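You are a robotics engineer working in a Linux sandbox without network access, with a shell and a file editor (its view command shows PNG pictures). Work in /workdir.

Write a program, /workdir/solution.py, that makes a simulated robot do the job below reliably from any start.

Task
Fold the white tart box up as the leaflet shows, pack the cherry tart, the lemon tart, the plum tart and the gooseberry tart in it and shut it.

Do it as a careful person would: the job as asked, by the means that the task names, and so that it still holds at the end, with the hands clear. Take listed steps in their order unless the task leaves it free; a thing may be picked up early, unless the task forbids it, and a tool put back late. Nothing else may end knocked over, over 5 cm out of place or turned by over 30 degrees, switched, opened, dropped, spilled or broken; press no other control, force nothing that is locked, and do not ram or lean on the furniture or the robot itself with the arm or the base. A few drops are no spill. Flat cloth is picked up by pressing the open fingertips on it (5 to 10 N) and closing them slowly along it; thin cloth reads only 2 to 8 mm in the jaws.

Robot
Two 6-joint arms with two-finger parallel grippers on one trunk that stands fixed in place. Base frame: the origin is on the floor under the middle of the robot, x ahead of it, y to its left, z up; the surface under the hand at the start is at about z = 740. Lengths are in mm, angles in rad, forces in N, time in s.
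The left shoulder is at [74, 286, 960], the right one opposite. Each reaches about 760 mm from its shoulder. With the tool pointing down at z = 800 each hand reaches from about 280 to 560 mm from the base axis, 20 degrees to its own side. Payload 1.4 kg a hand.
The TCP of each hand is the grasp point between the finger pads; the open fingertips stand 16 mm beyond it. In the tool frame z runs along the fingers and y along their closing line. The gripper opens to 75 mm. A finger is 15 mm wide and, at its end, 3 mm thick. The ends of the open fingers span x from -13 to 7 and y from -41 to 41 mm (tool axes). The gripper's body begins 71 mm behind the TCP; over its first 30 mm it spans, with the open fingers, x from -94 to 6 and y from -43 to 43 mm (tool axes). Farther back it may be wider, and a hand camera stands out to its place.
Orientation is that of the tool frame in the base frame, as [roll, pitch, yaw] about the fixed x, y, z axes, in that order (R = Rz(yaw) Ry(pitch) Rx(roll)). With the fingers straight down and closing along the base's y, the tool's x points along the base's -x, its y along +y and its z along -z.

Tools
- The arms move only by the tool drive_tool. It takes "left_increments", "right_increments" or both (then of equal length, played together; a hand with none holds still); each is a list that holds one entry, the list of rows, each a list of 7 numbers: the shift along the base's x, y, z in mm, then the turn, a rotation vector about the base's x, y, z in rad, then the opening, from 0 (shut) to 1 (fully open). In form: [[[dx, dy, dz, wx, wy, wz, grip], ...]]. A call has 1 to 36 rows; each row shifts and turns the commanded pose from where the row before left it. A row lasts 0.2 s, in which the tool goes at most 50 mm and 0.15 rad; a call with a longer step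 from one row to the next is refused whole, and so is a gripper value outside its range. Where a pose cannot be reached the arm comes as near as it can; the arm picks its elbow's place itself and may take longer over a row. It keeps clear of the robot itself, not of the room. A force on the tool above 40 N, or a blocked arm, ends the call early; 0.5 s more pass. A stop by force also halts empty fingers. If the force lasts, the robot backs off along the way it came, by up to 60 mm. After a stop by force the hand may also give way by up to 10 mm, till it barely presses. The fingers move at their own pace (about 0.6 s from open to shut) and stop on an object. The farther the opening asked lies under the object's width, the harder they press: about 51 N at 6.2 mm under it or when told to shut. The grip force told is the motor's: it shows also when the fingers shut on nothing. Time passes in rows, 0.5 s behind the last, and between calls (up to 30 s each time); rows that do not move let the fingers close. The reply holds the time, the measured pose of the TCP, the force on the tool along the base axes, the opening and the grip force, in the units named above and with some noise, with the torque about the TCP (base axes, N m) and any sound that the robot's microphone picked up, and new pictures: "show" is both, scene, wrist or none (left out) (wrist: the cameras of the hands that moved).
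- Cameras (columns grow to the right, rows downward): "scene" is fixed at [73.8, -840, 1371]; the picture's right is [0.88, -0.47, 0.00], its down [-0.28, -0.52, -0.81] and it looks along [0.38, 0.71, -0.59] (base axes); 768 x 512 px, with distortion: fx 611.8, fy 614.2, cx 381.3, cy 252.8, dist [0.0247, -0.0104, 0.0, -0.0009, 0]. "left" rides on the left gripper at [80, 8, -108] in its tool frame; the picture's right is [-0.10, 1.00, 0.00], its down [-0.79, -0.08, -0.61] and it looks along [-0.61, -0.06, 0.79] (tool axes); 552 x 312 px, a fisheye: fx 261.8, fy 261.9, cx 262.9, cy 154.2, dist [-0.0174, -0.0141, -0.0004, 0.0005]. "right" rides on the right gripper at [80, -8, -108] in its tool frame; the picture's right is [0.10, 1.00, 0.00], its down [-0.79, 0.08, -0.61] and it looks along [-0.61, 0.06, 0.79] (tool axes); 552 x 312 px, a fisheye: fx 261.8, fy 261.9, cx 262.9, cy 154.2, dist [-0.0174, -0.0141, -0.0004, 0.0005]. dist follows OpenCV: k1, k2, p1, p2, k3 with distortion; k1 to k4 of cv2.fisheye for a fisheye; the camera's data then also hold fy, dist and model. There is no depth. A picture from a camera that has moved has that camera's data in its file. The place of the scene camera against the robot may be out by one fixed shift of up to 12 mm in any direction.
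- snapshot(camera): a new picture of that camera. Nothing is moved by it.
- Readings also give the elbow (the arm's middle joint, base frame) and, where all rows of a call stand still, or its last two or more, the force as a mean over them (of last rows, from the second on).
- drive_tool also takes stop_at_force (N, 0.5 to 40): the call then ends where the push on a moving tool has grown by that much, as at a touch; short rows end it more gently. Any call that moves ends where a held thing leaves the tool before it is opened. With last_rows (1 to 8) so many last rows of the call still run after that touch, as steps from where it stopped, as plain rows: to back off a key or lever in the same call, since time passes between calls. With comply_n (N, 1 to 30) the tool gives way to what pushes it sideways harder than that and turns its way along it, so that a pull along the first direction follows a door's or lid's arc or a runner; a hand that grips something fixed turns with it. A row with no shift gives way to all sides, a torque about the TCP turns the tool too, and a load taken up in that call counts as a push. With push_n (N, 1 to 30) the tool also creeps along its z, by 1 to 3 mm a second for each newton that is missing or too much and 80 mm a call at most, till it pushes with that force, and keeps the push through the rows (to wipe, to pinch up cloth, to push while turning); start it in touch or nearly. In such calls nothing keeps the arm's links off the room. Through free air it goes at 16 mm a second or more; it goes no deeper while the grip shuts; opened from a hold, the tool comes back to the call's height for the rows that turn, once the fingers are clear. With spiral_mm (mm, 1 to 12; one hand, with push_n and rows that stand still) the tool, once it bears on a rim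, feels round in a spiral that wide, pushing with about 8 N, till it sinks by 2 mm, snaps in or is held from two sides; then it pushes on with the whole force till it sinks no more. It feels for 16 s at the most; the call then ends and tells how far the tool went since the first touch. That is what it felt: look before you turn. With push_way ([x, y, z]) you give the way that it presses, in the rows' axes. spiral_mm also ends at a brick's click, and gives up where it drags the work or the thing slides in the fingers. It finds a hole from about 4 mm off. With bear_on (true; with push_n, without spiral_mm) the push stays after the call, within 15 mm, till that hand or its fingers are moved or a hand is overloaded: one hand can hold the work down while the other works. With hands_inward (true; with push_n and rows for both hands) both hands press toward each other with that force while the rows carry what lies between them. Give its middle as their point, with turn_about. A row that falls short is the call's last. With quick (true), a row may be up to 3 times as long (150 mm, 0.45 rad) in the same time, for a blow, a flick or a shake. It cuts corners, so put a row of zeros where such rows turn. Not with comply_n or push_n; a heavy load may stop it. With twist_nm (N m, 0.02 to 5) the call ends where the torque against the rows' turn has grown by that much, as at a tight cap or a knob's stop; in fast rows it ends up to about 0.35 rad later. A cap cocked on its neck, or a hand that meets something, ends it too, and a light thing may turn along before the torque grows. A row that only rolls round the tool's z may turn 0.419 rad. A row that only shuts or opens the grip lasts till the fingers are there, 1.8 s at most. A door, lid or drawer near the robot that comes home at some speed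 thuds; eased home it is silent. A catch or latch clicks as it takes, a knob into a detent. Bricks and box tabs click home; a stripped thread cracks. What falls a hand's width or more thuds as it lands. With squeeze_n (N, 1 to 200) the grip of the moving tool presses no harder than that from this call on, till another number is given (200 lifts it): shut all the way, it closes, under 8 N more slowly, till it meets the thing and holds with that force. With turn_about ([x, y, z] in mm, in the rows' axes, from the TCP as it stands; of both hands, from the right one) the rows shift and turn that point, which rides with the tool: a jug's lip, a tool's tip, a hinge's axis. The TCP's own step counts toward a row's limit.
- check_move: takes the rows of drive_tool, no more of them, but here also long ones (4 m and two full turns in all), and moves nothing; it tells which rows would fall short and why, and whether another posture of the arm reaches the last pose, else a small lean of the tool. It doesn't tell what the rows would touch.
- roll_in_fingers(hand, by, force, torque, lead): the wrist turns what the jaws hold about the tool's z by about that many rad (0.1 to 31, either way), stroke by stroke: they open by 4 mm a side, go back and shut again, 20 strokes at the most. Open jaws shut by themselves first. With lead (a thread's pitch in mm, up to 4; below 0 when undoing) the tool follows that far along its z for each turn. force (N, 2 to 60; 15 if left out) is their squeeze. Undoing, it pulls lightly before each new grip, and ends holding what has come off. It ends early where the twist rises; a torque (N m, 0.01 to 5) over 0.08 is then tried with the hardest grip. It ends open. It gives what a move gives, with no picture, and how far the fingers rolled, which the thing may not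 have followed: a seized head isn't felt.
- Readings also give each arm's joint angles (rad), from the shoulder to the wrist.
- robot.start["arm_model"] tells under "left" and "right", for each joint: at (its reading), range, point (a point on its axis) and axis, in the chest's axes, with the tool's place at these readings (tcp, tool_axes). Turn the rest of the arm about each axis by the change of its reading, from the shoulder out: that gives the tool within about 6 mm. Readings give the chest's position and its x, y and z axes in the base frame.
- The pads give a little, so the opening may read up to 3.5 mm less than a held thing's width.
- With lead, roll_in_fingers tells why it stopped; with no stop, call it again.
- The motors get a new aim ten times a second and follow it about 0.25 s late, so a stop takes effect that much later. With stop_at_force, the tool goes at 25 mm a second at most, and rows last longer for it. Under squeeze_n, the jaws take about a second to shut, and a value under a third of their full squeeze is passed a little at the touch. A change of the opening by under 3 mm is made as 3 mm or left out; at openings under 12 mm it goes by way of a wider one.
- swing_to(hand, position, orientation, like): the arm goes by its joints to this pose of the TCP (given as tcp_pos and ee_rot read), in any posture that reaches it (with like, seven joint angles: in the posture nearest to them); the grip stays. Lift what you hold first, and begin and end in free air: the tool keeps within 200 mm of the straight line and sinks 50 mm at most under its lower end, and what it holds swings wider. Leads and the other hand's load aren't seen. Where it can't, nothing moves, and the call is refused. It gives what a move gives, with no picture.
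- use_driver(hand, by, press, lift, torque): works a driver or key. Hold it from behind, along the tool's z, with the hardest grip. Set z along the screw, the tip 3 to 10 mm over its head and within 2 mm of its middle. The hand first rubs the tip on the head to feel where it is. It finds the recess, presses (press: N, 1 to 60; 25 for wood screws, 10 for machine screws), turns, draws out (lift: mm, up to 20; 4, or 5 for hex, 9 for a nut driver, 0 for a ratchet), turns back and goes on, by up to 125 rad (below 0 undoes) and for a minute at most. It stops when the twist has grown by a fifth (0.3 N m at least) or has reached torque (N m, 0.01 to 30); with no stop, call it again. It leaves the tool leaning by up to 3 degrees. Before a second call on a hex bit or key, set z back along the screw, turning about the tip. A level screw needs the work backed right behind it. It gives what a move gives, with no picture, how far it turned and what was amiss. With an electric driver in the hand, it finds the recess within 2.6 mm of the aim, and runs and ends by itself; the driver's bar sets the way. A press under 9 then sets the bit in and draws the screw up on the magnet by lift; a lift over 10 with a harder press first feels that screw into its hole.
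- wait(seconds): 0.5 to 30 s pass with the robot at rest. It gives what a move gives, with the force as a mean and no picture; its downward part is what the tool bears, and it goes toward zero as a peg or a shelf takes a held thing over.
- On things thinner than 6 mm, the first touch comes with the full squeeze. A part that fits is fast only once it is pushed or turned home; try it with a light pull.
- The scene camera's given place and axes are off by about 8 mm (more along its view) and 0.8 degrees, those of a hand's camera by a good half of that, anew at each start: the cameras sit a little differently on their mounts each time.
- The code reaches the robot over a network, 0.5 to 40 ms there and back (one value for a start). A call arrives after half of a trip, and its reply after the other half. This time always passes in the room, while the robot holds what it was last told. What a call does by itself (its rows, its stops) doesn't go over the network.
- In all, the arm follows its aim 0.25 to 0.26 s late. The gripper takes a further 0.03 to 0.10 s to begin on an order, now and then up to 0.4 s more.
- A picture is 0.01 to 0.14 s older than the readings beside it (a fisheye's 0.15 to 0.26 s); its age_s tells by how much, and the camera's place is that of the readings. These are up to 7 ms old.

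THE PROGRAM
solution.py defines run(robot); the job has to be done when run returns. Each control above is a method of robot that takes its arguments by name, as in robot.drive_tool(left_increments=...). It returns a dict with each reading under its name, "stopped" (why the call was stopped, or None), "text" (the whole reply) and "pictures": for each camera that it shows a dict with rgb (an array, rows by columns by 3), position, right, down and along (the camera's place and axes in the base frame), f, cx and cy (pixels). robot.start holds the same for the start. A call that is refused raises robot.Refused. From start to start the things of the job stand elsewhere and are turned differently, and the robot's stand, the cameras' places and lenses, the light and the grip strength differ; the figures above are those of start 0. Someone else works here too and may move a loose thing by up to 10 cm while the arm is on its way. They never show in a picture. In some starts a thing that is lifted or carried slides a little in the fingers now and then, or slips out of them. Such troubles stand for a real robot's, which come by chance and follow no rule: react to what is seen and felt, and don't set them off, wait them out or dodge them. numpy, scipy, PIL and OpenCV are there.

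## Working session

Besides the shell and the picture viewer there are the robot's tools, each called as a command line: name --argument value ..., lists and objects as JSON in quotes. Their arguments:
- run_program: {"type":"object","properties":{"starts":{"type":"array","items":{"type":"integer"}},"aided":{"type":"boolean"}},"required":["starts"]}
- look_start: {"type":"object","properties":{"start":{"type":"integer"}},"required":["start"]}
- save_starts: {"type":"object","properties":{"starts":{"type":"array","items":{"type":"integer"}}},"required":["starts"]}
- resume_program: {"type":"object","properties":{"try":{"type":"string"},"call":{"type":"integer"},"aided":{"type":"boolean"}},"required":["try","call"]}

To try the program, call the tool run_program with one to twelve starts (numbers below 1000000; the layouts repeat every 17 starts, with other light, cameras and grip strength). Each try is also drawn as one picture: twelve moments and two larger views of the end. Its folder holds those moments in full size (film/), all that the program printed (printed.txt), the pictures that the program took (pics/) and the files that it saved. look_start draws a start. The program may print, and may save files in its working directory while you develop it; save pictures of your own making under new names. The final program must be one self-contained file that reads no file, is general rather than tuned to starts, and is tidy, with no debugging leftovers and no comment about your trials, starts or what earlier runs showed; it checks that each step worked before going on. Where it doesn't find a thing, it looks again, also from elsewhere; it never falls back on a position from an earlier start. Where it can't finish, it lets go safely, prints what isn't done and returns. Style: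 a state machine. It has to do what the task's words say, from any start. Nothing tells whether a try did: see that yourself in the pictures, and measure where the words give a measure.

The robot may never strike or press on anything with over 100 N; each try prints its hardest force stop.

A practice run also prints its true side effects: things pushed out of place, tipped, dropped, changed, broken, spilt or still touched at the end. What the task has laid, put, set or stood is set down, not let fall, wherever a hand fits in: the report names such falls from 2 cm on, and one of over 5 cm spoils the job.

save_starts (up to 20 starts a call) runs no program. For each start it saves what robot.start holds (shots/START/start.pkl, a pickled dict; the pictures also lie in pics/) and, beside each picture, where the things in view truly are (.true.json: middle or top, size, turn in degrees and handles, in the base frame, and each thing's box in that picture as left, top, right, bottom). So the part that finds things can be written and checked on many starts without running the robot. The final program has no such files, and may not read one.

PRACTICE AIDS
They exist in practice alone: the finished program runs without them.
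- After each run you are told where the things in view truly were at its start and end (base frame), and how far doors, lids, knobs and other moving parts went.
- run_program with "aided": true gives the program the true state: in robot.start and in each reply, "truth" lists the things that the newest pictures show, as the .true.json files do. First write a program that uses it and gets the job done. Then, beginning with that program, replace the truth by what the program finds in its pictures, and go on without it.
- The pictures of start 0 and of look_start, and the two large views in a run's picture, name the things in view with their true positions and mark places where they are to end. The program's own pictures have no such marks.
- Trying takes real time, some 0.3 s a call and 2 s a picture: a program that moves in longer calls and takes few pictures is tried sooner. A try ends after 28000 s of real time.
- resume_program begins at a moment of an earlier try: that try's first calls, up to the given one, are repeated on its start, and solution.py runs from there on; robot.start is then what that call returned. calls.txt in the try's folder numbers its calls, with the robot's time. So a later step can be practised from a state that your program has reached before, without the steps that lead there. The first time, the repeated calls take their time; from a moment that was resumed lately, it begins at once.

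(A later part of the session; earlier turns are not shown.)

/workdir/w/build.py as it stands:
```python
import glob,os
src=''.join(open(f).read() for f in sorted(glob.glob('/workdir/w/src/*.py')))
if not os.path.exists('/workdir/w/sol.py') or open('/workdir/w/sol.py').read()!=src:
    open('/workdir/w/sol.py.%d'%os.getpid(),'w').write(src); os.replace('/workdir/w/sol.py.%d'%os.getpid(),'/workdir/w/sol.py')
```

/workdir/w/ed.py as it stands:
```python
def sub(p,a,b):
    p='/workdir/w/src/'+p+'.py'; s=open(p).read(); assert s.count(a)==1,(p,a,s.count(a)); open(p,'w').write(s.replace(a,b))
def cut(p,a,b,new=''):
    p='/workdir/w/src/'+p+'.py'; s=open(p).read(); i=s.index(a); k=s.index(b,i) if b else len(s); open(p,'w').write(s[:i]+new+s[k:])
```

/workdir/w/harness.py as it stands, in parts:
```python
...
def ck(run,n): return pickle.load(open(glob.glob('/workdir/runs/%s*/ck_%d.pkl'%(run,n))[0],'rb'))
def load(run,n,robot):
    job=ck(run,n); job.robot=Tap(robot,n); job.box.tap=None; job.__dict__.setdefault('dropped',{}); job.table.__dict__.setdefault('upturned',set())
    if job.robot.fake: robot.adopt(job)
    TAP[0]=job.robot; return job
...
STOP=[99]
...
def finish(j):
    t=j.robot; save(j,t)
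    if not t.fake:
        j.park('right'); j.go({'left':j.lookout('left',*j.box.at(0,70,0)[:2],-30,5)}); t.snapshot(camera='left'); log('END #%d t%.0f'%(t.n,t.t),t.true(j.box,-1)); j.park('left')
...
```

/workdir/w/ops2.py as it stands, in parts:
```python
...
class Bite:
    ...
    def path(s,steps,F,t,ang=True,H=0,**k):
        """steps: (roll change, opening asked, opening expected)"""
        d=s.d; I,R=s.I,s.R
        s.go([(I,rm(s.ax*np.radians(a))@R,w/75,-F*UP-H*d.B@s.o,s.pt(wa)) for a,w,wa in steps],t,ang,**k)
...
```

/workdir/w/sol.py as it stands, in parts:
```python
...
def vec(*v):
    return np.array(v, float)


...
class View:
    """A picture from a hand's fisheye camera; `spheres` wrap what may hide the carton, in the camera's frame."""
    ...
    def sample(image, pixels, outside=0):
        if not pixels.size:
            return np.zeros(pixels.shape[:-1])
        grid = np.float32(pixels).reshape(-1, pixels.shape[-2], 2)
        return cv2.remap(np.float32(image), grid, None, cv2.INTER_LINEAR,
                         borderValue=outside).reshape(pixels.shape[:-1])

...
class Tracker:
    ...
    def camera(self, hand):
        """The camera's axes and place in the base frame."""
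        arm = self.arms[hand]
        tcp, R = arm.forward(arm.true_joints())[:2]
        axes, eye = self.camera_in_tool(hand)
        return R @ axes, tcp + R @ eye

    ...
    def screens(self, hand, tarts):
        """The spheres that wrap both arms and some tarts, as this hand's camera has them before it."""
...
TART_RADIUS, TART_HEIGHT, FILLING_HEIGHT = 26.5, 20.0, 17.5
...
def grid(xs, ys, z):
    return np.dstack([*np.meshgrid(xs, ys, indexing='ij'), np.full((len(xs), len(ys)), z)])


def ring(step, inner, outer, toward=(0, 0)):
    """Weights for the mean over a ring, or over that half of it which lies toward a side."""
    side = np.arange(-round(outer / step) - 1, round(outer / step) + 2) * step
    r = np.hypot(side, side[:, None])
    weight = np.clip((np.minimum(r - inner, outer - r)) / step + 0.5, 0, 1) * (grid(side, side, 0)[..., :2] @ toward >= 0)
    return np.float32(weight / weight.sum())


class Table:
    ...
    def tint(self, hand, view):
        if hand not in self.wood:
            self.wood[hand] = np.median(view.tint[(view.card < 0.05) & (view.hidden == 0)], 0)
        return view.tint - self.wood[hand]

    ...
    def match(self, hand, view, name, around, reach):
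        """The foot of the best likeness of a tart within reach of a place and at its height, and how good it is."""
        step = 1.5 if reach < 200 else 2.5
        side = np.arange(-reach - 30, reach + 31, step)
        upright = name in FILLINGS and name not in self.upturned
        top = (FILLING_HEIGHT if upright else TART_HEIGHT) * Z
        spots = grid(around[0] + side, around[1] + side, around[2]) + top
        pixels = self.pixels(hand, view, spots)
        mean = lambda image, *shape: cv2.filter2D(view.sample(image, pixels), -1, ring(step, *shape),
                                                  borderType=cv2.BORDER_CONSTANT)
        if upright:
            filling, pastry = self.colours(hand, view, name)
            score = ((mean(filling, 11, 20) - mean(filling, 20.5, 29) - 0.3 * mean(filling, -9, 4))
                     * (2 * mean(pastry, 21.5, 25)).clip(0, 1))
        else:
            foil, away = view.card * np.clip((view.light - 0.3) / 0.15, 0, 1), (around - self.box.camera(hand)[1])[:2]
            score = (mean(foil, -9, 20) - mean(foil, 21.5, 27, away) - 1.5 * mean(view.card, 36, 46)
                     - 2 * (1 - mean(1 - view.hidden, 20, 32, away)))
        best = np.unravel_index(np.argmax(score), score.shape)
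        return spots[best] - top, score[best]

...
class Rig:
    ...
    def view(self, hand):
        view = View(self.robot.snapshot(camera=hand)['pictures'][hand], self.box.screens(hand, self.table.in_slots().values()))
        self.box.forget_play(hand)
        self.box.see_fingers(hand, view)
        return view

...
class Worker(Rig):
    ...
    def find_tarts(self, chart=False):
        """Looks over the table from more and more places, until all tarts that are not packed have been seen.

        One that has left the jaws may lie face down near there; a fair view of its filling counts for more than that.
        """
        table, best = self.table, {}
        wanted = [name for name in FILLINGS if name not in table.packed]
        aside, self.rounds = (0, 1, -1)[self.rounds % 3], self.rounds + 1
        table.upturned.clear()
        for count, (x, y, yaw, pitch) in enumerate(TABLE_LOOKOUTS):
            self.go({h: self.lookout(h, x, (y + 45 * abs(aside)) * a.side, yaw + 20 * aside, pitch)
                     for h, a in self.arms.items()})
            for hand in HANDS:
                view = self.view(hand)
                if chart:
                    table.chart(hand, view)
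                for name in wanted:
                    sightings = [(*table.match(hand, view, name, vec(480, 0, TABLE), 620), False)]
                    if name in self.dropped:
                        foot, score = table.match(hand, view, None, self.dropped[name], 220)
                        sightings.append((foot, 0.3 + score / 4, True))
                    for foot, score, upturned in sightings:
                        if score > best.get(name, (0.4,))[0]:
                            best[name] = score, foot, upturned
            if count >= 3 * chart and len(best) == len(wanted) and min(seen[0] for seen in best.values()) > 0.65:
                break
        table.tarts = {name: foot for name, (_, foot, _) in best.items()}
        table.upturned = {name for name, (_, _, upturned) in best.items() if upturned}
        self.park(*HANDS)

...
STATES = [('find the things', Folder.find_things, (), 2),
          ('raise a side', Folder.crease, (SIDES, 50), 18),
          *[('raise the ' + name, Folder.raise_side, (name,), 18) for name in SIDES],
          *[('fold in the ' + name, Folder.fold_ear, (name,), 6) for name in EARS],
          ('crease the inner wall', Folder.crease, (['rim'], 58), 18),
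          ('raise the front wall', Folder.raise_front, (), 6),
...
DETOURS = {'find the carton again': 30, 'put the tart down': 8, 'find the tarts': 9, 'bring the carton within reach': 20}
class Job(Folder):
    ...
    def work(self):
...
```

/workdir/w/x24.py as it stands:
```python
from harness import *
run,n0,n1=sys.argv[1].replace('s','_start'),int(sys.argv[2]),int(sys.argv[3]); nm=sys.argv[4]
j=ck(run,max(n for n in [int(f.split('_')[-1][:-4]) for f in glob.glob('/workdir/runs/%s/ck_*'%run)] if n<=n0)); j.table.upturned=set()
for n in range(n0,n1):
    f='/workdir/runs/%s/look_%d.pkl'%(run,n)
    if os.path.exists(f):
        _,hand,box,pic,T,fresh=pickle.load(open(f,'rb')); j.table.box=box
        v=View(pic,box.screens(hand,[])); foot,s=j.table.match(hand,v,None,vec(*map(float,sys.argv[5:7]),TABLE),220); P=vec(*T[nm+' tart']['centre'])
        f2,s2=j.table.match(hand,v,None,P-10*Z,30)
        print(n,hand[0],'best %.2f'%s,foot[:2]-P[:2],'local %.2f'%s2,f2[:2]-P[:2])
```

View /workdir/w/m.png

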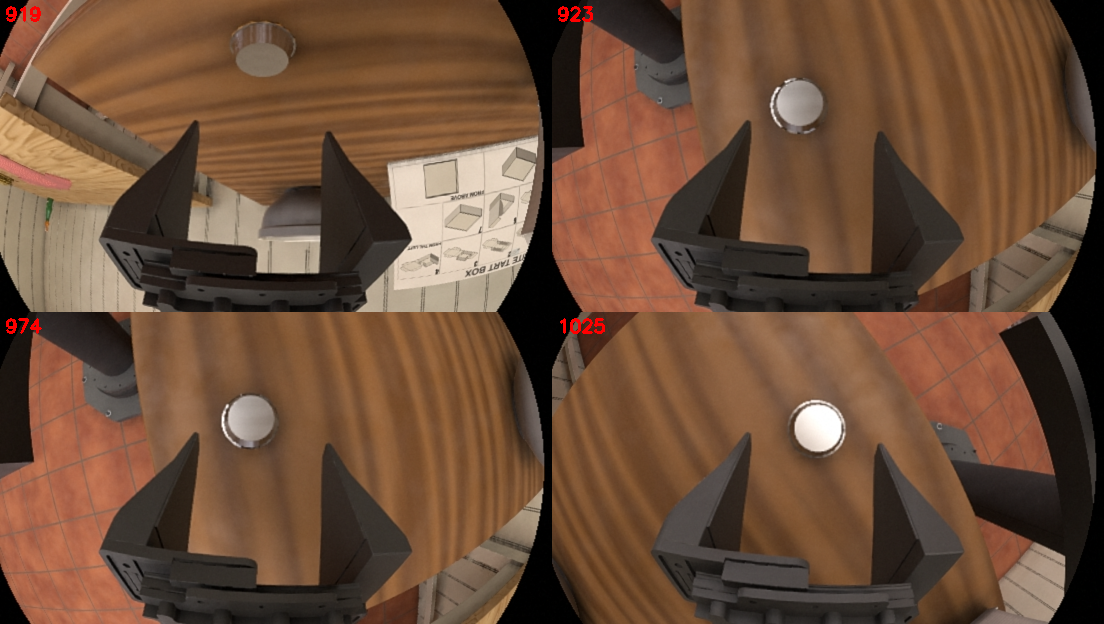

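```bash
cd /workdir/w; export OMP_NUM_THREADS=1 OPENBLAS_NUM_THREADS=1; python x24.py 100s24 919 1026 plum 378 -460; cat src/b_see.py | sed -n 60,200p
```

```text
919 r best 0.88 [ -2. -15.] local 0.89 [ -3. -15.]
923 r best -0.33 [-229.5  177.5] local -0.72 [-30. -42.]
932 l best 0.00 [-179.5  222.5] local -1.52 [-40.5 -46.5]
936 l best 0.05 [183. 225.] local -0.71 [-30.  42.]
937 r best 0.00 [ -7.  182.5] local -1.22 [30. 45.]
941 l best 0.14 [-114.5  120. ] local -0.54 [-31.5  40.5]
942 r best 0.34 [ -4.5 -12.5] local 0.34 [ -4.5 -13.5]
946 l best 0.00 [193.  137.5] local -0.57 [ 30.  -28.5]
947 r best 0.00 [203. -50.] local -1.80 [31.5 48. ]
951 l best 0.05 [-169.5  195. ] local -0.71 [-30.  42.]
952 r best 0.00 [200.5 -27.5] local -2.00 [-60. -60.]
956 l best 0.00 [203. 190.] local -2.00 [-60. -60.]
957 r best 0.76 [ -4.5 -12.5] local 0.77 [ -4.5 -12. ]
961 l best 0.00 [208.  112.5] local -0.58 [40.5 40.5]
962 r best 0.00 [170.5 235. ] local -2.00 [-60. -60.]
966 l best 0.01 [-172.  240.] local -1.13 [-31.5  40.5]
967 r best 0.00 [-62.  207.5] local -0.93 [28.5 34.5]
974 r best -0.34 [-232.  180.] local -0.69 [-33. -42.]
983 l best 0.01 [-174.5  215. ] local -1.46 [-42. -45.]
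987 l best 0.01 [-152.   107.5] local -0.69 [-30.  42.]
988 r best 0.77 [  3. -10.] local 0.80 [  1.5 -10.5]
992 l best 0.15 [-122.   172.5] local -0.51 [30.  46.5]
993 r best 0.83 [ -4.5 -12.5] local 0.83 [ -4.5 -13.5]
997 l best 0.00 [185.5 240. ] local -2.00 [-60. -60.]
998 r best 0.00 [208. -30.] local -2.00 [-60. -60.]
1002 l best 0.00 [203. 155.] local -0.68 [25.5 34.5]
1003 r best 0.00 [178. 230.] local -1.80 [36. 51.]
1007 l best -2.00 [-252. -260.] local -2.00 [-60. -60.]
1008 r best 0.79 [ -7. -15.] local 0.79 [ -7.5 -13.5]
1012 l best 0.00 [195.5 225. ] local -2.00 [-60. -60.]
1013 r best 0.00 [ 208. -185.] local -2.00 [-60. -60.]
1017 l best 0.02 [-179.5  235. ] local -0.65 [-31.5  42. ]
1018 r best 0.00 [ 180.5 -137.5] local -1.07 [30. 42.]
1025 r best 0.19 [-119.5   82.5] local -0.35 [55.5 28.5]
FOLDS = list(PANELS.values())[1:]
MOVES = np.array([[i in p.chain for i in range(len(PANELS))] for p in PANELS.values()], float)
CUT, CREASE, SLOT = range(3)


def panel_frames(angles):
    """Turn and shift that take each panel from the flat blank to its place at these fold angles."""
    R, t = np.tile(np.eye(3), (len(PANELS), 1, 1)), np.tile(Z * CARD / 2, (len(PANELS), 1))
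    for p in FOLDS:
        R[p.index] = R[p.parent] @ turn(p.axis, angles[p.index])
        t[p.index] = t[p.parent] + (R[p.parent] - R[p.index]) @ p.hinge
    return R, t


def edge_marks(step=7.0):
    """Spots along all cuts, creases and slots: panel, kind, place, direction and outward normal."""
    marks = [(0, SLOT, s * u, 82, 0, *X, *Y) for s in (-1, 1) for u in range(33, 58, 6)]
    for p in PANELS.values():
        ends = np.roll(p.outline, -1, 0)
        sense = np.sign(np.cross(p.outline, ends)[:, 2].sum())
        for a, b in zip(p.outline, ends):
            n = round(np.linalg.norm(b - a) / step)
            for x in (a + (b - a) * (k + 0.5) / n for k in range(n)):
                if not any(c.parent == p.index and abs((x - c.hinge) @ c.out) < 0.1
                           and (x - c.outline[0]) @ (x - c.outline[-1]) < 0 for c in FOLDS):
                    creased = p.parent is not None and abs((x - p.hinge) @ p.out) < 0.1
                    marks.append((p.index, CREASE if creased else CUT, *x, *unit(b - a),
                                  *np.cross(unit(b - a), Z) * sense))
    marks = np.array(marks)
    return marks[:, 0].astype(int), marks[:, 1].astype(int), marks[:, 2:5], marks[:, 5:8], marks[:, 8:]


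OWNER, KIND, SPOT, ALONG, OUTWARD = edge_marks()
PARENT = np.array([p.parent or 0 for p in PANELS.values()])[OWNER]


def first_hit(frames, eye, spots):
    """For rays from the eye through the spots: the panel met first (or -1), and how far on, the spot being at 1."""
    depth, who = np.full(len(spots), np.inf), np.full(len(spots), -1)
    for p, R, t in zip(PANELS.values(), *frames):
        e, d = (eye - t) @ R, (spots - eye) @ R
        k = (np.sign(e[2]) * CARD / 2 - e[2]) / np.where(np.abs(d[:, 2]) < 1e-9, 1e-9, d[:, 2])
        hit = (k > 0) & (k < depth) & p.holds(e + k[:, None] * d)
        depth[hit], who[hit] = k[hit], p.index
    return who, depth


# ---------------------------------------------------------------- pictures

OUTLINE, OVERLAP, GROOVE, BEND, RAW = range(5)
EDGE_NOISE = vec(0.6, 1.2, 1.0, 1.5, 0.8)
FINGER_ENDS = np.array([vec(6, -40, 17), vec(6, 40, 17)])
Edges = namedtuple('Edges', 'mark spot look place across pixel normal worth')


class View:
    """A picture from a hand's fisheye camera; `spheres` wrap what may hide the carton, in the camera's frame."""

    def __init__(self, picture, spheres):
        self.rgb = picture['rgb']
        self.focal, self.centre = vec(picture['f'], picture['fy']), vec(picture['cx'], picture['cy'])
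        self.dist = picture['dist']
        log = np.log(cv2.GaussianBlur(self.rgb.astype(np.float32), (0, 0), 0.7) + 4)
        self.tint = log[..., :2] - log[..., 1:]
        lum, warm, red = log.mean(2), self.tint.sum(2), self.tint[..., 0]
        bright = lum > np.percentile(lum, 88)
        lum = lum - np.median(lum[bright])
        warm, red = (a - np.percentile(a[bright], 30) for a in (warm, red))
        self.light, self.blue = np.exp(lum), np.exp(lum - warm / 2)
        self.card = np.clip((0.52 - warm) / 0.25, 0, 1) * np.clip((lum + 1.35) / 0.3, 0, 1)
        rays = self.rays(np.dstack(np.meshgrid(np.arange(lum.shape[1]), np.arange(lum.shape[0]))))
        covered = lambda more: (rays @ spheres[:, :3].T > np.sqrt(
            ((spheres[:, :3] ** 2).sum(1) - (spheres[:, 3] + more) ** 2).clip(0))).any(2)
        dark = ((lum < -0.6) & covered(14) | (lum < -1.35)) & (warm < 0.3) & (red < 0.4) | covered(-3)
        dark = cv2.morphologyEx(np.uint8(dark), cv2.MORPH_OPEN, np.ones((5, 5)))
        self.hidden = np.float32(cv2.dilate(dark, np.ones((7, 7))))

    def spread(self, angle):
        k, a = self.dist, np.minimum(angle * angle, 2.6)
        return 1 + a * (k[0] + a * (k[1] + a * (k[2] + a * k[3])))

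    def project(self, c):
        r = np.hypot(c[..., 0], c[..., 1]) + 1e-9
        angle = np.arctan2(r, c[..., 2])
        return c[..., :2] * (angle * self.spread(angle) / r)[..., None] * self.focal + self.centre

    def rays(self, pixels):
        m = (pixels - self.centre) / self.focal
        angle = r = np.linalg.norm(m, axis=-1, keepdims=True) + 1e-9
        for _ in range(8):
            angle = r / self.spread(angle)
        return np.concatenate([m * np.sin(angle) / r, np.cos(angle)], -1)

    @staticmethod
    def sample(image, pixels, outside=0):
        if not pixels.size:
            return np.zeros(pixels.shape[:-1])
        grid = np.float32(pixels).reshape(-1, pixels.shape[-2], 2)
        return cv2.remap(np.float32(image), grid, None, cv2.INTER_LINEAR,
                         borderValue=outside).reshape(pixels.shape[:-1])

    def finger_end(self, guess):
        """The pixel of a dark fingertip's end, if it stands against something light."""
        x0, y0 = int(guess[0]) - 30, int(guess[1]) - 32
        patch = cv2.resize(np.float32(self.rgb[y0:y0 + 75, x0:x0 + 60, 0]), None, fx=4, fy=4,
                           interpolation=cv2.INTER_CUBIC)
        dark = np.percentile(patch[-40:], 15)
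        level = dark * 1.3 + 5
        for _ in range(2):
            mask = cv2.morphologyEx(np.uint8(patch < level), cv2.MORPH_OPEN, np.ones((5, 5)))
            count, labels, stats, _ = cv2.connectedComponentsWithStats(mask)
            k = 1 + np.argmax(stats[1:, 4]) if count > 1 else 0
            top = stats[k, 1]
            if top < 24:
                return None
            x = np.nonzero(labels[top:top + 8] == k)[1].mean()
            behind = np.median(patch[top - 20:top - 8, max(int(x) - 10, 0):int(x) + 10])
            level = (dark + behind) / 2
        end = vec(x0 + (x + 0.5) / 4 - 0.5, y0 + top / 4 - 0.5)
        return end if behind > 2 * dark and self.card[int(end[1]) - 5, int(end[0])] > 0.7 else None

    def edges(self, R, eye, angles, in_picture=True):
        """The carton's edges that a camera with axes R at `eye` (both in the carton's frame) should show."""
        frames = panel_frames(angles)
        placed = lambda v: np.einsum('nij,nj->ni', frames[0][OWNER], v)
        dot = lambda a, b: (a * b).sum(1)
        along, outward, face = placed(ALONG), placed(OUTWARD), frames[0][OWNER][:, :, 2]
        place = placed(SPOT) + frames[1][OWNER]
        ray = unit(place - eye)
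        across = unit(np.cross(along, ray))
        across *= np.sign(dot(across, outward))[:, None]
        inside = dot(ray, face) < 0
        inside &= (KIND != CREASE) | (dot(ray, frames[0][PARENT][:, :, 2]) < 0)
        corner = (KIND == CREASE) * np.tan(np.radians(angles[OWNER].clip(0, 100)) / 2)
        lip = np.where(inside, CARD / 2, -CARD / 2)[:, None] * (Z - corner[:, None] * OUTWARD)
        place = place + placed(lip)
        far = np.linalg.norm(place - eye, axis=1)
        depth = first_hit(frames, eye, place - 0.6 * outward)[1]
        seen = (1 - depth) * far < 3 + CARD / np.maximum(np.abs(dot(ray, face)), 0.15)
        step = across * far[:, None] / self.focal[0]
        behind, depth = first_hit(frames, eye, place + 2 * step)
```

```bash
cd /workdir/w; export OMP_NUM_THREADS=1 OPENBLAS_NUM_THREADS=1; cat > x27.py <<'E'
from harness import *
def foil(tb,hand,view,around,reach,a=0.3,b=0.3):
    step=1.5 if reach<200 else 2.5
    side=np.arange(-reach-30,reach+31,step); top=TART_HEIGHT*Z
    spots=grid(around[0]+side,around[1]+side,around[2])+top
    pixels=tb.pixels(hand,view,spots)
    mean=lambda image,*shape: cv2.filter2D(view.sample(image,pixels),-1,ring(step,*shape),borderType=cv2.BORDER_CONSTANT)
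    t=tb.tint(hand,view); wood=tb.wood[hand].sum()
    grey=np.clip((-t.sum(2)/wood-a)/b,0,1)
    foil=grey*np.clip((view.light-0.3)/0.15,0,1); away=around-tb.box.camera(hand)[1]
    edge=max(21.5,28-TART_HEIGHT*np.hypot(*away[:2])/-away[2]); away=away[:2]
    score=(mean(foil,-9,20)-mean(foil,edge,edge+5.5,away)-1.5*mean(grey,36,46)-2*(1-mean(1-view.hidden,20,32,away)))
    best=np.unravel_index(np.argmax(score),score.shape)
    return spots[best]-top,score[best],grey
ims=[]
for run,n0,n1 in (('098_start24',790,900),('099_start24',0,2000),('100_start24',0,2000)):
    j=ck('100_start24',871); j.table.upturned=set(); print(run,j.table.wood)
    for n in range(n0,n1):
        f='/workdir/runs/%s/look_%d.pkl'%(run,n)
        if os.path.exists(f):
            _,hand,box,pic,T,fresh=pickle.load(open(f,'rb')); j.table.box=box
            if T['plum tart']['tilt']<170: continue
            v=View(pic,box.screens(hand,[])); P=vec(*T['plum tart']['centre'])
            foot,s,g=foil(j.table,hand,v,P-10*Z,220); f2,s2,g=foil(j.table,hand,v,P-10*Z,30); fo,so=j.table.match(hand,v,None,P-10*Z,30)
            if max(s,s2,so)>0.15: print(n,hand[0],'plum tart' in fresh,'best %.2f'%s,foot[:2]-P[:2],'local %.2f'%s2,f2[:2]-P[:2],'old %.2f'%so,fo[:2]-P[:2])
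            if run[:3]=='100' and n in (919,923,974,1025,878,883): ims.append(np.uint8(g*255))
cv2.imwrite('m.png',np.vstack([np.hstack(ims[i:i+2]) for i in range(0,len(ims),2)]))
E
python x27.py
```

```text
098_start24 {'left': array([0.4, 0.5], dtype=float32), 'right': array([0.4, 0.4], dtype=float32)}
803 l True best 0.21 [-220.   232.5] local -0.50 [-45.  -22.5] old -0.38 [-12.   -4.5]
807 l True best 0.69 [-10.    7.5] local 0.70 [-10.5   7.5] old 0.61 [-7.5  4.5]
808 r True best 0.40 [  0. -15.] local 0.42 [ -1.5 -13.5] old 0.34 [  1.5 -13.5]
812 l True best 0.57 [-22.5  17.5] local 0.58 [-22.5  16.5] old 0.57 [-19.5  12. ]
818 r True best 0.84 [ -5.  -22.5] local 0.86 [ -4.5 -24. ] old 0.75 [ -3.  -22.5]
822 l True best 0.69 [-10.    7.5] local 0.70 [-10.5   7.5] old 0.65 [-9.  3.]
823 r True best 0.92 [  0. -15.] local 0.92 [  0.  -13.5] old 0.86 [  1.5 -13.5]
828 r True best 0.82 [-17.5 -25. ] local 0.85 [-18. -24.] old 0.75 [-16.5 -22.5]
833 r True best 0.80 [  5. -15.] local 0.82 [  6.  -16.5] old 0.74 [  6. -15.]
837 l True best 0.61 [-7.5 17.5] local 0.63 [-9. 18.] old 0.60 [-6. 12.]
845 l True best 0.25 [-222.5  232.5] local -0.39 [-42.  -25.5] old -0.38 [-10.5  -7.5]
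850 r True best 0.61 [  5. -15.] local 0.62 [  4.5 -13.5] old 0.55 [  6.  -13.5]
859 l True best 0.55 [-12.5  32.5] local 0.78 [-13.5  33. ] old 0.73 [-10.5  25.5]
864 l True best 0.20 [-225.   232.5] local -1.92 [-36.  -49.5] old -1.55 [-33.  -49.5]
865 r True best 0.93 [  5. -15.] local 0.94 [  4.5 -13.5] old 0.92 [  6.  -13.5]
869 l True best 0.54 [-20.  30.] local 0.72 [-21.  30.] old 0.65 [-18.  24.]
874 l True best 0.60 [-5. 10.] local 0.61 [-4.5 10.5] old 0.60 [-1.5  6. ]
875 r True best 0.91 [  5. -10.] local 0.94 [  3. -12.] old 0.90 [  4.5 -10.5]
880 r True best 0.23 [ 0.  -2.5] local 0.24 [ 0. -3.] old 0.31 [  1.5 -13.5]
887 l True best 0.22 [-222.5  232.5] local -0.46 [-43.5 -24. ] old -0.33 [-10.5  -7.5]
892 r True best 0.38 [  5. -10.] local 0.39 [  4.5 -10.5] old 0.38 [  6.  -10.5]
896 l True best 0.36 [-15.    2.5] local 0.38 [-13.5   3. ] old 0.46 [-12.   3.]
897 r True best 0.57 [ -7.5 -20. ] local 0.56 [ -7.5 -19.5] old 0.34 [ -6.  -19.5]
099_start24 {'left': array([0.4, 0.5], dtype=float32), 'right': array([0.4, 0.4], dtype=float32)}
803 l True best 0.23 [-222.5  232.5] local -0.45 [-43.5 -24. ] old -0.32 [-9.  -7.5]
807 l True best 0.62 [-10.    7.5] local 0.62 [-10.5   6. ] old 0.58 [-7.5  3. ]
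808 r True best 0.45 [  0.  -12.5] local 0.45 [  0.  -13.5] old 0.41 [  3.  -13.5]
812 l True best 0.58 [-22.5  17.5] local 0.60 [-22.5  18. ] old 0.58 [-19.5  13.5]
818 r True best 0.86 [ -2.5 -22.5] local 0.89 [ -4.5 -24. ] old 0.79 [ -3.  -22.5]
822 l True best 0.63 [-12.5   7.5] local 0.64 [-12.    7.5] old 0.62 [-9.   4.5]
823 r True best 0.90 [  2.5 -15. ] local 0.93 [  1.5 -13.5] old 0.87 [  3.  -13.5]
828 r True best 0.82 [-17.5 -25. ] local 0.85 [-18. -24.] old 0.74 [-16.5 -22.5]
833 r True best 0.83 [  5. -15.] local 0.83 [  6. -15.] old 0.76 [  6. -15.]
837 l True best 0.57 [-10.   17.5] local 0.58 [-10.5  18. ] old 0.57 [-7.5 12. ]
871 l True best 0.19 [-220.  230.] local -0.31 [-39.  -28.5] old -0.34 [ -1.5 -18. ]
878 r True best 0.95 [ 7.5 -5. ] local 0.95 [ 7.5 -4.5] old 0.91 [ 7.5 -4.5]
883 r True best 0.79 [10.  -2.5] local 0.81 [10.5 -3. ] old 0.77 [12.  -1.5]
914 r True best 0.72 [  5. -15.] local 0.73 [  4.5 -13.5] old 0.69 [  6.  -13.5]
923 l True best 0.55 [-12.5  35. ] local 0.79 [-12.   34.5] old 0.73 [-10.5  28.5]
929 r True best 0.93 [  2.5 -15. ] local 0.93 [  3. -15.] old 0.89 [  3.  -13.5]
933 l True best 0.55 [-25.   32.5] local 0.78 [-24.  33.] old 0.70 [-21.   25.5]
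938 l True best 0.60 [-7.5 15. ] local 0.61 [-9. 15.] old 0.61 [-6.  10.5]
939 r True best 0.92 [  2.5 -10. ] local 0.93 [  1.5 -10.5] old 0.91 [  3.  -10.5]
944 r True best 0.04 [-2.5  0. ] local 0.04 [-3.  -1.5] old 0.24 [  0. -15.]
951 r True best 0.90 [ 5. -5.] local 0.94 [ 6. -6.] old 0.91 [ 6. -6.]
956 r True best 0.81 [17.5  0. ] local 0.82 [18.  0.] old 0.75 [18.   1.5]
960 r True best 0.96 [ 7.5 -7.5] local 0.97 [ 7.5 -7.5] old 0.94 [ 7.5 -7.5]
965 r True best 0.86 [ 7.5 -5. ] local 0.87 [ 7.5 -4.5] old 0.82 [ 7.5 -4.5]
991 r True best 0.93 [ -2.5 -12.5] local 0.95 [ -1.5 -13.5] old 0.92 [ -1.5 -13.5]
1009 r True best 0.52 [  7.5 -10. ] local 0.53 [  7.5 -10.5] old 0.57 [  7.5 -10.5]
1014 r True best 0.82 [ -5.  -12.5] local 0.83 [ -6. -12.] old 0.84 [ -4.5 -12. ]
1024 r True best 0.29 [182.5 240. ] local -2.00 [-60. -60.] old -2.00 [-60. -60.]
1029 r True best 0.95 [-10.  -12.5] local 0.97 [ -9.  -13.5] old 0.84 [ -7.5 -13.5]
1046 r True best 0.50 [ -5.  -22.5] local 0.53 [ -6.  -22.5] old 0.62 [ -6. -21.]
1080 r True best 0.88 [-2.5 -7.5] local 0.89 [-3. -9.] old 0.81 [-1.5 -9. ]
1085 r True best 0.16 [-125.  -157.5] local -0.07 [28.5 36. ] old -0.03 [-7.5 -7.5]
1095 r True best 0.54 [ 10.  -17.5] local 0.55 [ 10.5 -16.5] old 0.57 [  9.  -16.5]
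1100 r True best 0.94 [-10.  -12.5] local 0.95 [-10.5 -12. ] old 0.81 [ -9. -12.]
1110 r True best 0.75 [  2.5 -12.5] local 0.76 [  3. -12.] old 0.78 [  3.  -13.5]
1117 r True best 0.45 [ -5.  -22.5] local 0.48 [ -6. -21.] old 0.58 [ -6. -21.]
1161 r True best 0.39 [ -7.5 -12.5] local 0.40 [ -7.5 -13.5] old 0.03 [ -4.5 -15. ]
1176 r True best 0.96 [ -7.5 -12.5] local 0.97 [ -7.5 -12. ] old 0.77 [ -4.5 -12. ]
1207 r True best 0.69 [  5. -10.] local 0.69 [ 4.5 -9. ] old 0.71 [  4.5 -10.5]
1211 l True best 0.16 [-117.5  170. ] local -0.57 [30.  49.5] old -0.57 [30.  49.5]
1212 r True best 0.83 [ -7.5 -12.5] local 0.83 [ -7.5 -13.5] old 0.87 [ -6.  -13.5]
1222 r True best 0.47 [185.  237.5] local -1.77 [36. 51.] old -1.77 [36. 51.]
1227 r True best 0.96 [ -7.5 -12.5] local 0.97 [ -9.  -13.5] old 0.82 [ -7.5 -15. ]
1258 r True best 0.87 [-2.5 -7.5] local 0.88 [-3.  -7.5] old 0.79 [-3. -9.]
1263 r True best 0.15 [-122.5 -167.5] local -0.06 [28.5 36. ] old 0.09 [ -9.  -10.5]
1273 r True best 0.50 [ 12.5 -17.5] local 0.49 [ 12. -18.] old 0.52 [ 12.  -19.5]
1278 r True best 0.96 [-10.  -12.5] local 0.98 [-10.5 -12. ] old 0.81 [ -9. -12.]
1283 r True best 0.24 [210. 245.] local -2.00 [-60. -60.] old -2.00 [-60. -60.]
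1288 r True best 0.68 [  5.  -12.5] local 0.68 [  4.5 -12. ] old 0.71 [  4.5 -13.5]
1314 r True best 0.36 [ -7.5 -12.5] local 0.38 [ -6.  -13.5] old 0.07 [ -4.5 -15. ]
1329 r True best 0.96 [ -7.5 -12.5] local 0.97 [ -7.5 -12. ] old 0.76 [ -4.5 -10.5]
1360 r True best 0.72 [ 2.5 -7.5] local 0.74 [ 1.5 -7.5] old 0.76 [ 1.5 -9. ]
1364 l True best 0.18 [-122.5  172.5] local -0.56 [30.  49.5] old -0.56 [30.  49.5]
1365 r True best 0.83 [ -5.  -12.5] local 0.84 [ -6. -12.] old 0.86 [ -4.5 -13.5]
1375 r True best 0.47 [187.5 237.5] local -1.65 [34.5 49.5] old -1.65 [34.5 49.5]
1380 r True best 0.97 [-10.  -12.5] local 0.97 [-10.5 -12. ] old 0.84 [ -7.5 -13.5]
100_start24 {'left': array([0.4, 0.5], dtype=float32), 'right': array([0.4, 0.4], dtype=float32)}
878 r True best 0.94 [ 7.5 -5. ] local 0.94 [ 7.5 -4.5] old 0.90 [ 7.5 -4.5]
883 r True best 0.85 [ 2.5 -7.5] local 0.86 [ 1.5 -7.5] old 0.84 [ 1.5 -7.5]
893 r True best 0.88 [ 7.5 -7.5] local 0.91 [ 9.  -7.5] old 0.88 [ 9.  -7.5]
898 r True best 0.83 [ 7.5 -5. ] local 0.83 [ 9.  -4.5] old 0.79 [ 9.  -4.5]
919 r True best 0.91 [ -2.5 -15. ] local 0.93 [ -3.  -13.5] old 0.89 [ -3. -15.]
923 r True best 0.98 [-12.5  -2.5] local 0.98 [-13.5  -4.5] old -0.72 [-30. -42.]
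942 r True best 0.62 [ -7.5 -12.5] local 0.62 [ -7.5 -12. ] old 0.34 [ -4.5 -13.5]
957 r True best 0.94 [ -7.5 -12.5] local 0.95 [ -7.5 -13.5] old 0.77 [ -4.5 -12. ]
974 r True best 0.98 [-12.5  -5. ] local 0.99 [-12.   -4.5] old -0.69 [-33. -42.]
988 r True best 0.79 [  2.5 -10. ] local 0.80 [ 1.5 -9. ] old 0.80 [  1.5 -10.5]
992 l True best 0.15 [-127.5  230. ] local -0.51 [30.  46.5] old -0.51 [30.  46.5]
993 r True best 0.80 [ -5.  -12.5] local 0.80 [ -6. -12.] old 0.83 [ -4.5 -13.5]
1003 r True best 0.17 [180. 240.] local -1.80 [36. 51.] old -1.80 [36. 51.]
1008 r True best 0.91 [ -7.5 -12.5] local 0.93 [ -7.5 -13.5] old 0.79 [ -7.5 -13.5]
1025 r True best 0.91 [-10.   -7.5] local 0.91 [-9.  -7.5] old -0.35 [55.5 28.5]
```

View /workdir/w/m.png

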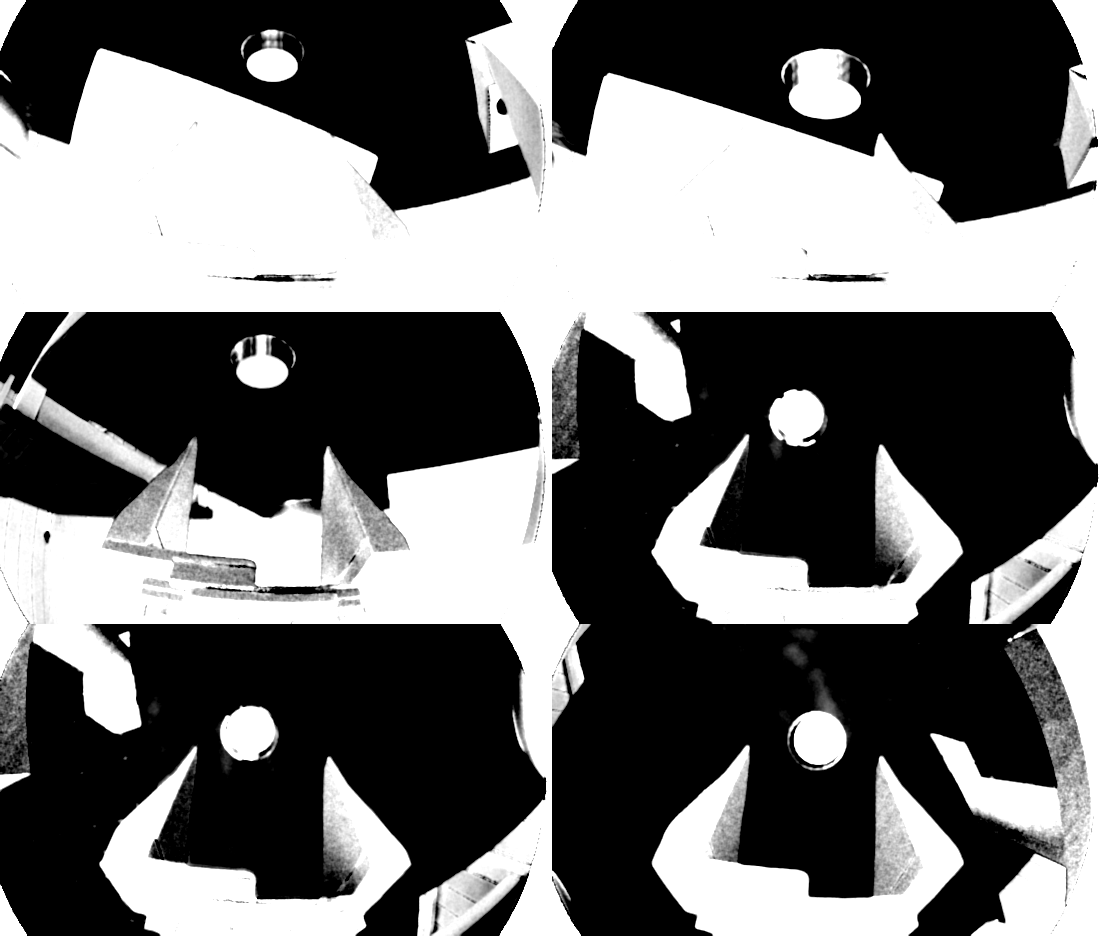

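```bash
cd /workdir/w; export OMP_NUM_THREADS=1 OPENBLAS_NUM_THREADS=1; python - <<'E'
from ed import *
cut('b_table',"            foil, away = view.card","        best = np.unravel_index","""            grey = np.clip(-self.tint(hand, view).sum(2) / self.wood[hand].sum() / 0.3 - 1, 0, 1)
            foil, ray = grey * np.clip((view.light - 0.3) / 0.15, 0, 1), around - self.box.camera(hand)[1]
            outline = max(21.5, 28 + TART_HEIGHT * np.hypot(*ray[:2]) / ray[2])
            score = (mean(foil, -9, 20) - mean(foil, outline, outline + 5.5, ray[:2]) - 1.5 * mean(grey, 36, 46)
                     - 2 * (1 - mean(1 - view.hidden, 20, 32, ray[:2])))
""")
sub('e_job',"0.3 + score / 4","0.27 + score / 4")
E
python x24.py 100s24 919 926 plum 378 -460
cat > ../solution.py <<'E'
import sys
sys.path.insert(0,'/workdir/w')
from harness import *
def run(robot):
    j=load('100_start24',919,robot); STOP[0]=len(STATES)-1; DETOURS['find the tarts']=3; j.work(); finish(j)
E
cat devrun.py
```

```text
919 r best 0.91 [ -2. -15.] local 0.93 [ -3.  -13.5]
923 r best 0.99 [-12.  -5.] local 0.98 [-13.5  -4.5]
import sys; sys.path.insert(0,'/workdir/w')
from harness import *
def run(robot):
    j=fresh(robot); j.work(); finish(j)
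```

resume_program --try "100_start24" --call 919 --aided true

```text
start 24: the program ran to its end; ended at 2046 s after 111 calls; force stops 0; side effects: none; picture: runs/101_start24/film.png
truly, at the start (base frame, mm): white tart box middle [479.0, 126.0, 741.0], turned -168.0 degrees; cherry tart middle [382.0, 394.0, 750.0], turned 69.0 degrees; white tart box inside top [479.0, 124.0, 743.0], turned -168.0 degrees; lemon tart middle [607.0, 351.0, 750.0], turned 92.0 degrees; plum tart middle [403.0, -309.0, 750.0], turned 112.0 degrees; gooseberry tart middle [490.0, -374.0, 750.0], turned 157.0 degrees; white tart box right front ear middle [352.0, 215.0, 741.0], turned to -0.0 degrees (shut 90.0, open 0.0); white tart box right side middle [374.0, 104.0, 741.0], turned to -0.0 degrees (shut 90.0, open 0.0); white tart box right lid wing middle [429.0, -112.0, 741.0], turned to 0.0 degrees (shut 90.0, open 0.0); white tart box front wall middle [457.0, 236.0, 741.0], turned to -0.0 degrees (shut 90.0, open 0.0); white tart box wall top middle [451.0, 264.0, 741.0], turned to -0.0 degrees (shut 90.0, open 0.0); white tart box right back ear middle [397.0, -5.0, 741.0], turned to 0.0 degrees (shut 90.0, open 0.0); white tart box inner wall middle [445.0, 292.0, 741.0], turned to -0.0 degrees (shut 90.0, open 0.0); white tart box lid middle [523.0, -89.0, 741.0], turned to 0.0 degrees (shut 90.0, open 0.0); white tart box back wall middle [502.0, 16.0, 741.0], turned to -0.0 degrees (shut 90.0, open 0.0); white tart box left front ear middle [561.0, 257.0, 741.0], turned to -0.0 degrees (shut 90.0, open 0.0)
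truly, at the end (base frame, mm): white tart box middle [392.0, -4.0, 741.0], turned 178.0 degrees; cherry tart middle [355.0, -45.0, 753.0], turned 98.0 degrees; white tart box inside top [392.0, -6.0, 743.0], turned 178.0 degrees; lemon tart middle [425.0, 20.0, 753.0], turned 112.0 degrees; plum tart middle [425.0, -43.0, 753.0], turned -84.0 degrees; gooseberry tart middle [358.0, 18.0, 753.0], turned 137.0 degrees; white tart box lid flap middle [386.0, -208.0, 933.0], turned to 54.3 degrees (shut 90.0, open 0.0); white tart box right lid wing middle [309.0, -155.0, 859.0], turned to 85.1 degrees (shut 90.0, open 0.0); white tart box lid middle [387.0, -172.0, 845.0], turned to 13.7 degrees (shut 90.0, open 0.0); white tart box left lid wing middle [466.0, -159.0, 859.0], turned to 85.0 degrees (shut 90.0, open 0.0); white tart box back wall middle [389.0, -110.0, 759.0], turned to 43.5 degrees (shut 90.0, open 0.0); white tart box right back ear middle [336.0, -86.0, 768.0], turned to 90.2 degrees (shut 90.0, open 0.0); white tart box wall top middle [394.0, 79.0, 793.0], turned to 82.6 degrees (shut 90.0, open 0.0); white tart box front wall middle [394.0, 82.0, 767.0], turned to 89.5 degrees (shut 90.0, open 0.0); white tart box left back ear middle [443.0, -91.0, 768.0], turned to 86.0 degrees (shut 90.0, open 0.0); white tart box inner wall middle [394.0, 75.0, 768.0], turned to 96.5 degrees (shut 90.0, open 0.0)
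truly, parts that move: white tart box right front ear turns from 90 (shut) to 0 (open) degrees: -0 at the start, -0 to 89.6 on the way, 89.6 at the end; white tart box right side turns from 90 (shut) to 0 (open) degrees: -0 at the start, -0 to 88.8 on the way, 88.8 at the end; white tart box right lid wing turns from 90 (shut) to 0 (open) degrees: 0 at the start, 0 to 85.1 on the way, 85.1 at the end; white tart box front wall turns from 90 (shut) to 0 (open) degrees: -0 at the start, -0 to 89.5 on the way, 89.5 at the end; white tart box wall top turns from 90 (shut) to 0 (open) degrees: -0 at the start, -0 to 82.6 on the way, 82.6 at the end; white tart box right back ear turns from 90 (shut) to 0 (open) degrees: 0 at the start, 0 to 90.2 on the way, 90.2 at the end; white tart box inner wall turns from 90 (shut) to 0 (open) degrees: -0 at the start, -0 to 96.5 on the way, 96.5 at the end; white tart box lid turns from 90 (shut) to 0 (open) degrees: 0 at the start, 0 to 13.7 on the way, 13.7 at the end
Stopped: dev stop. Not done: shut the lid.
```

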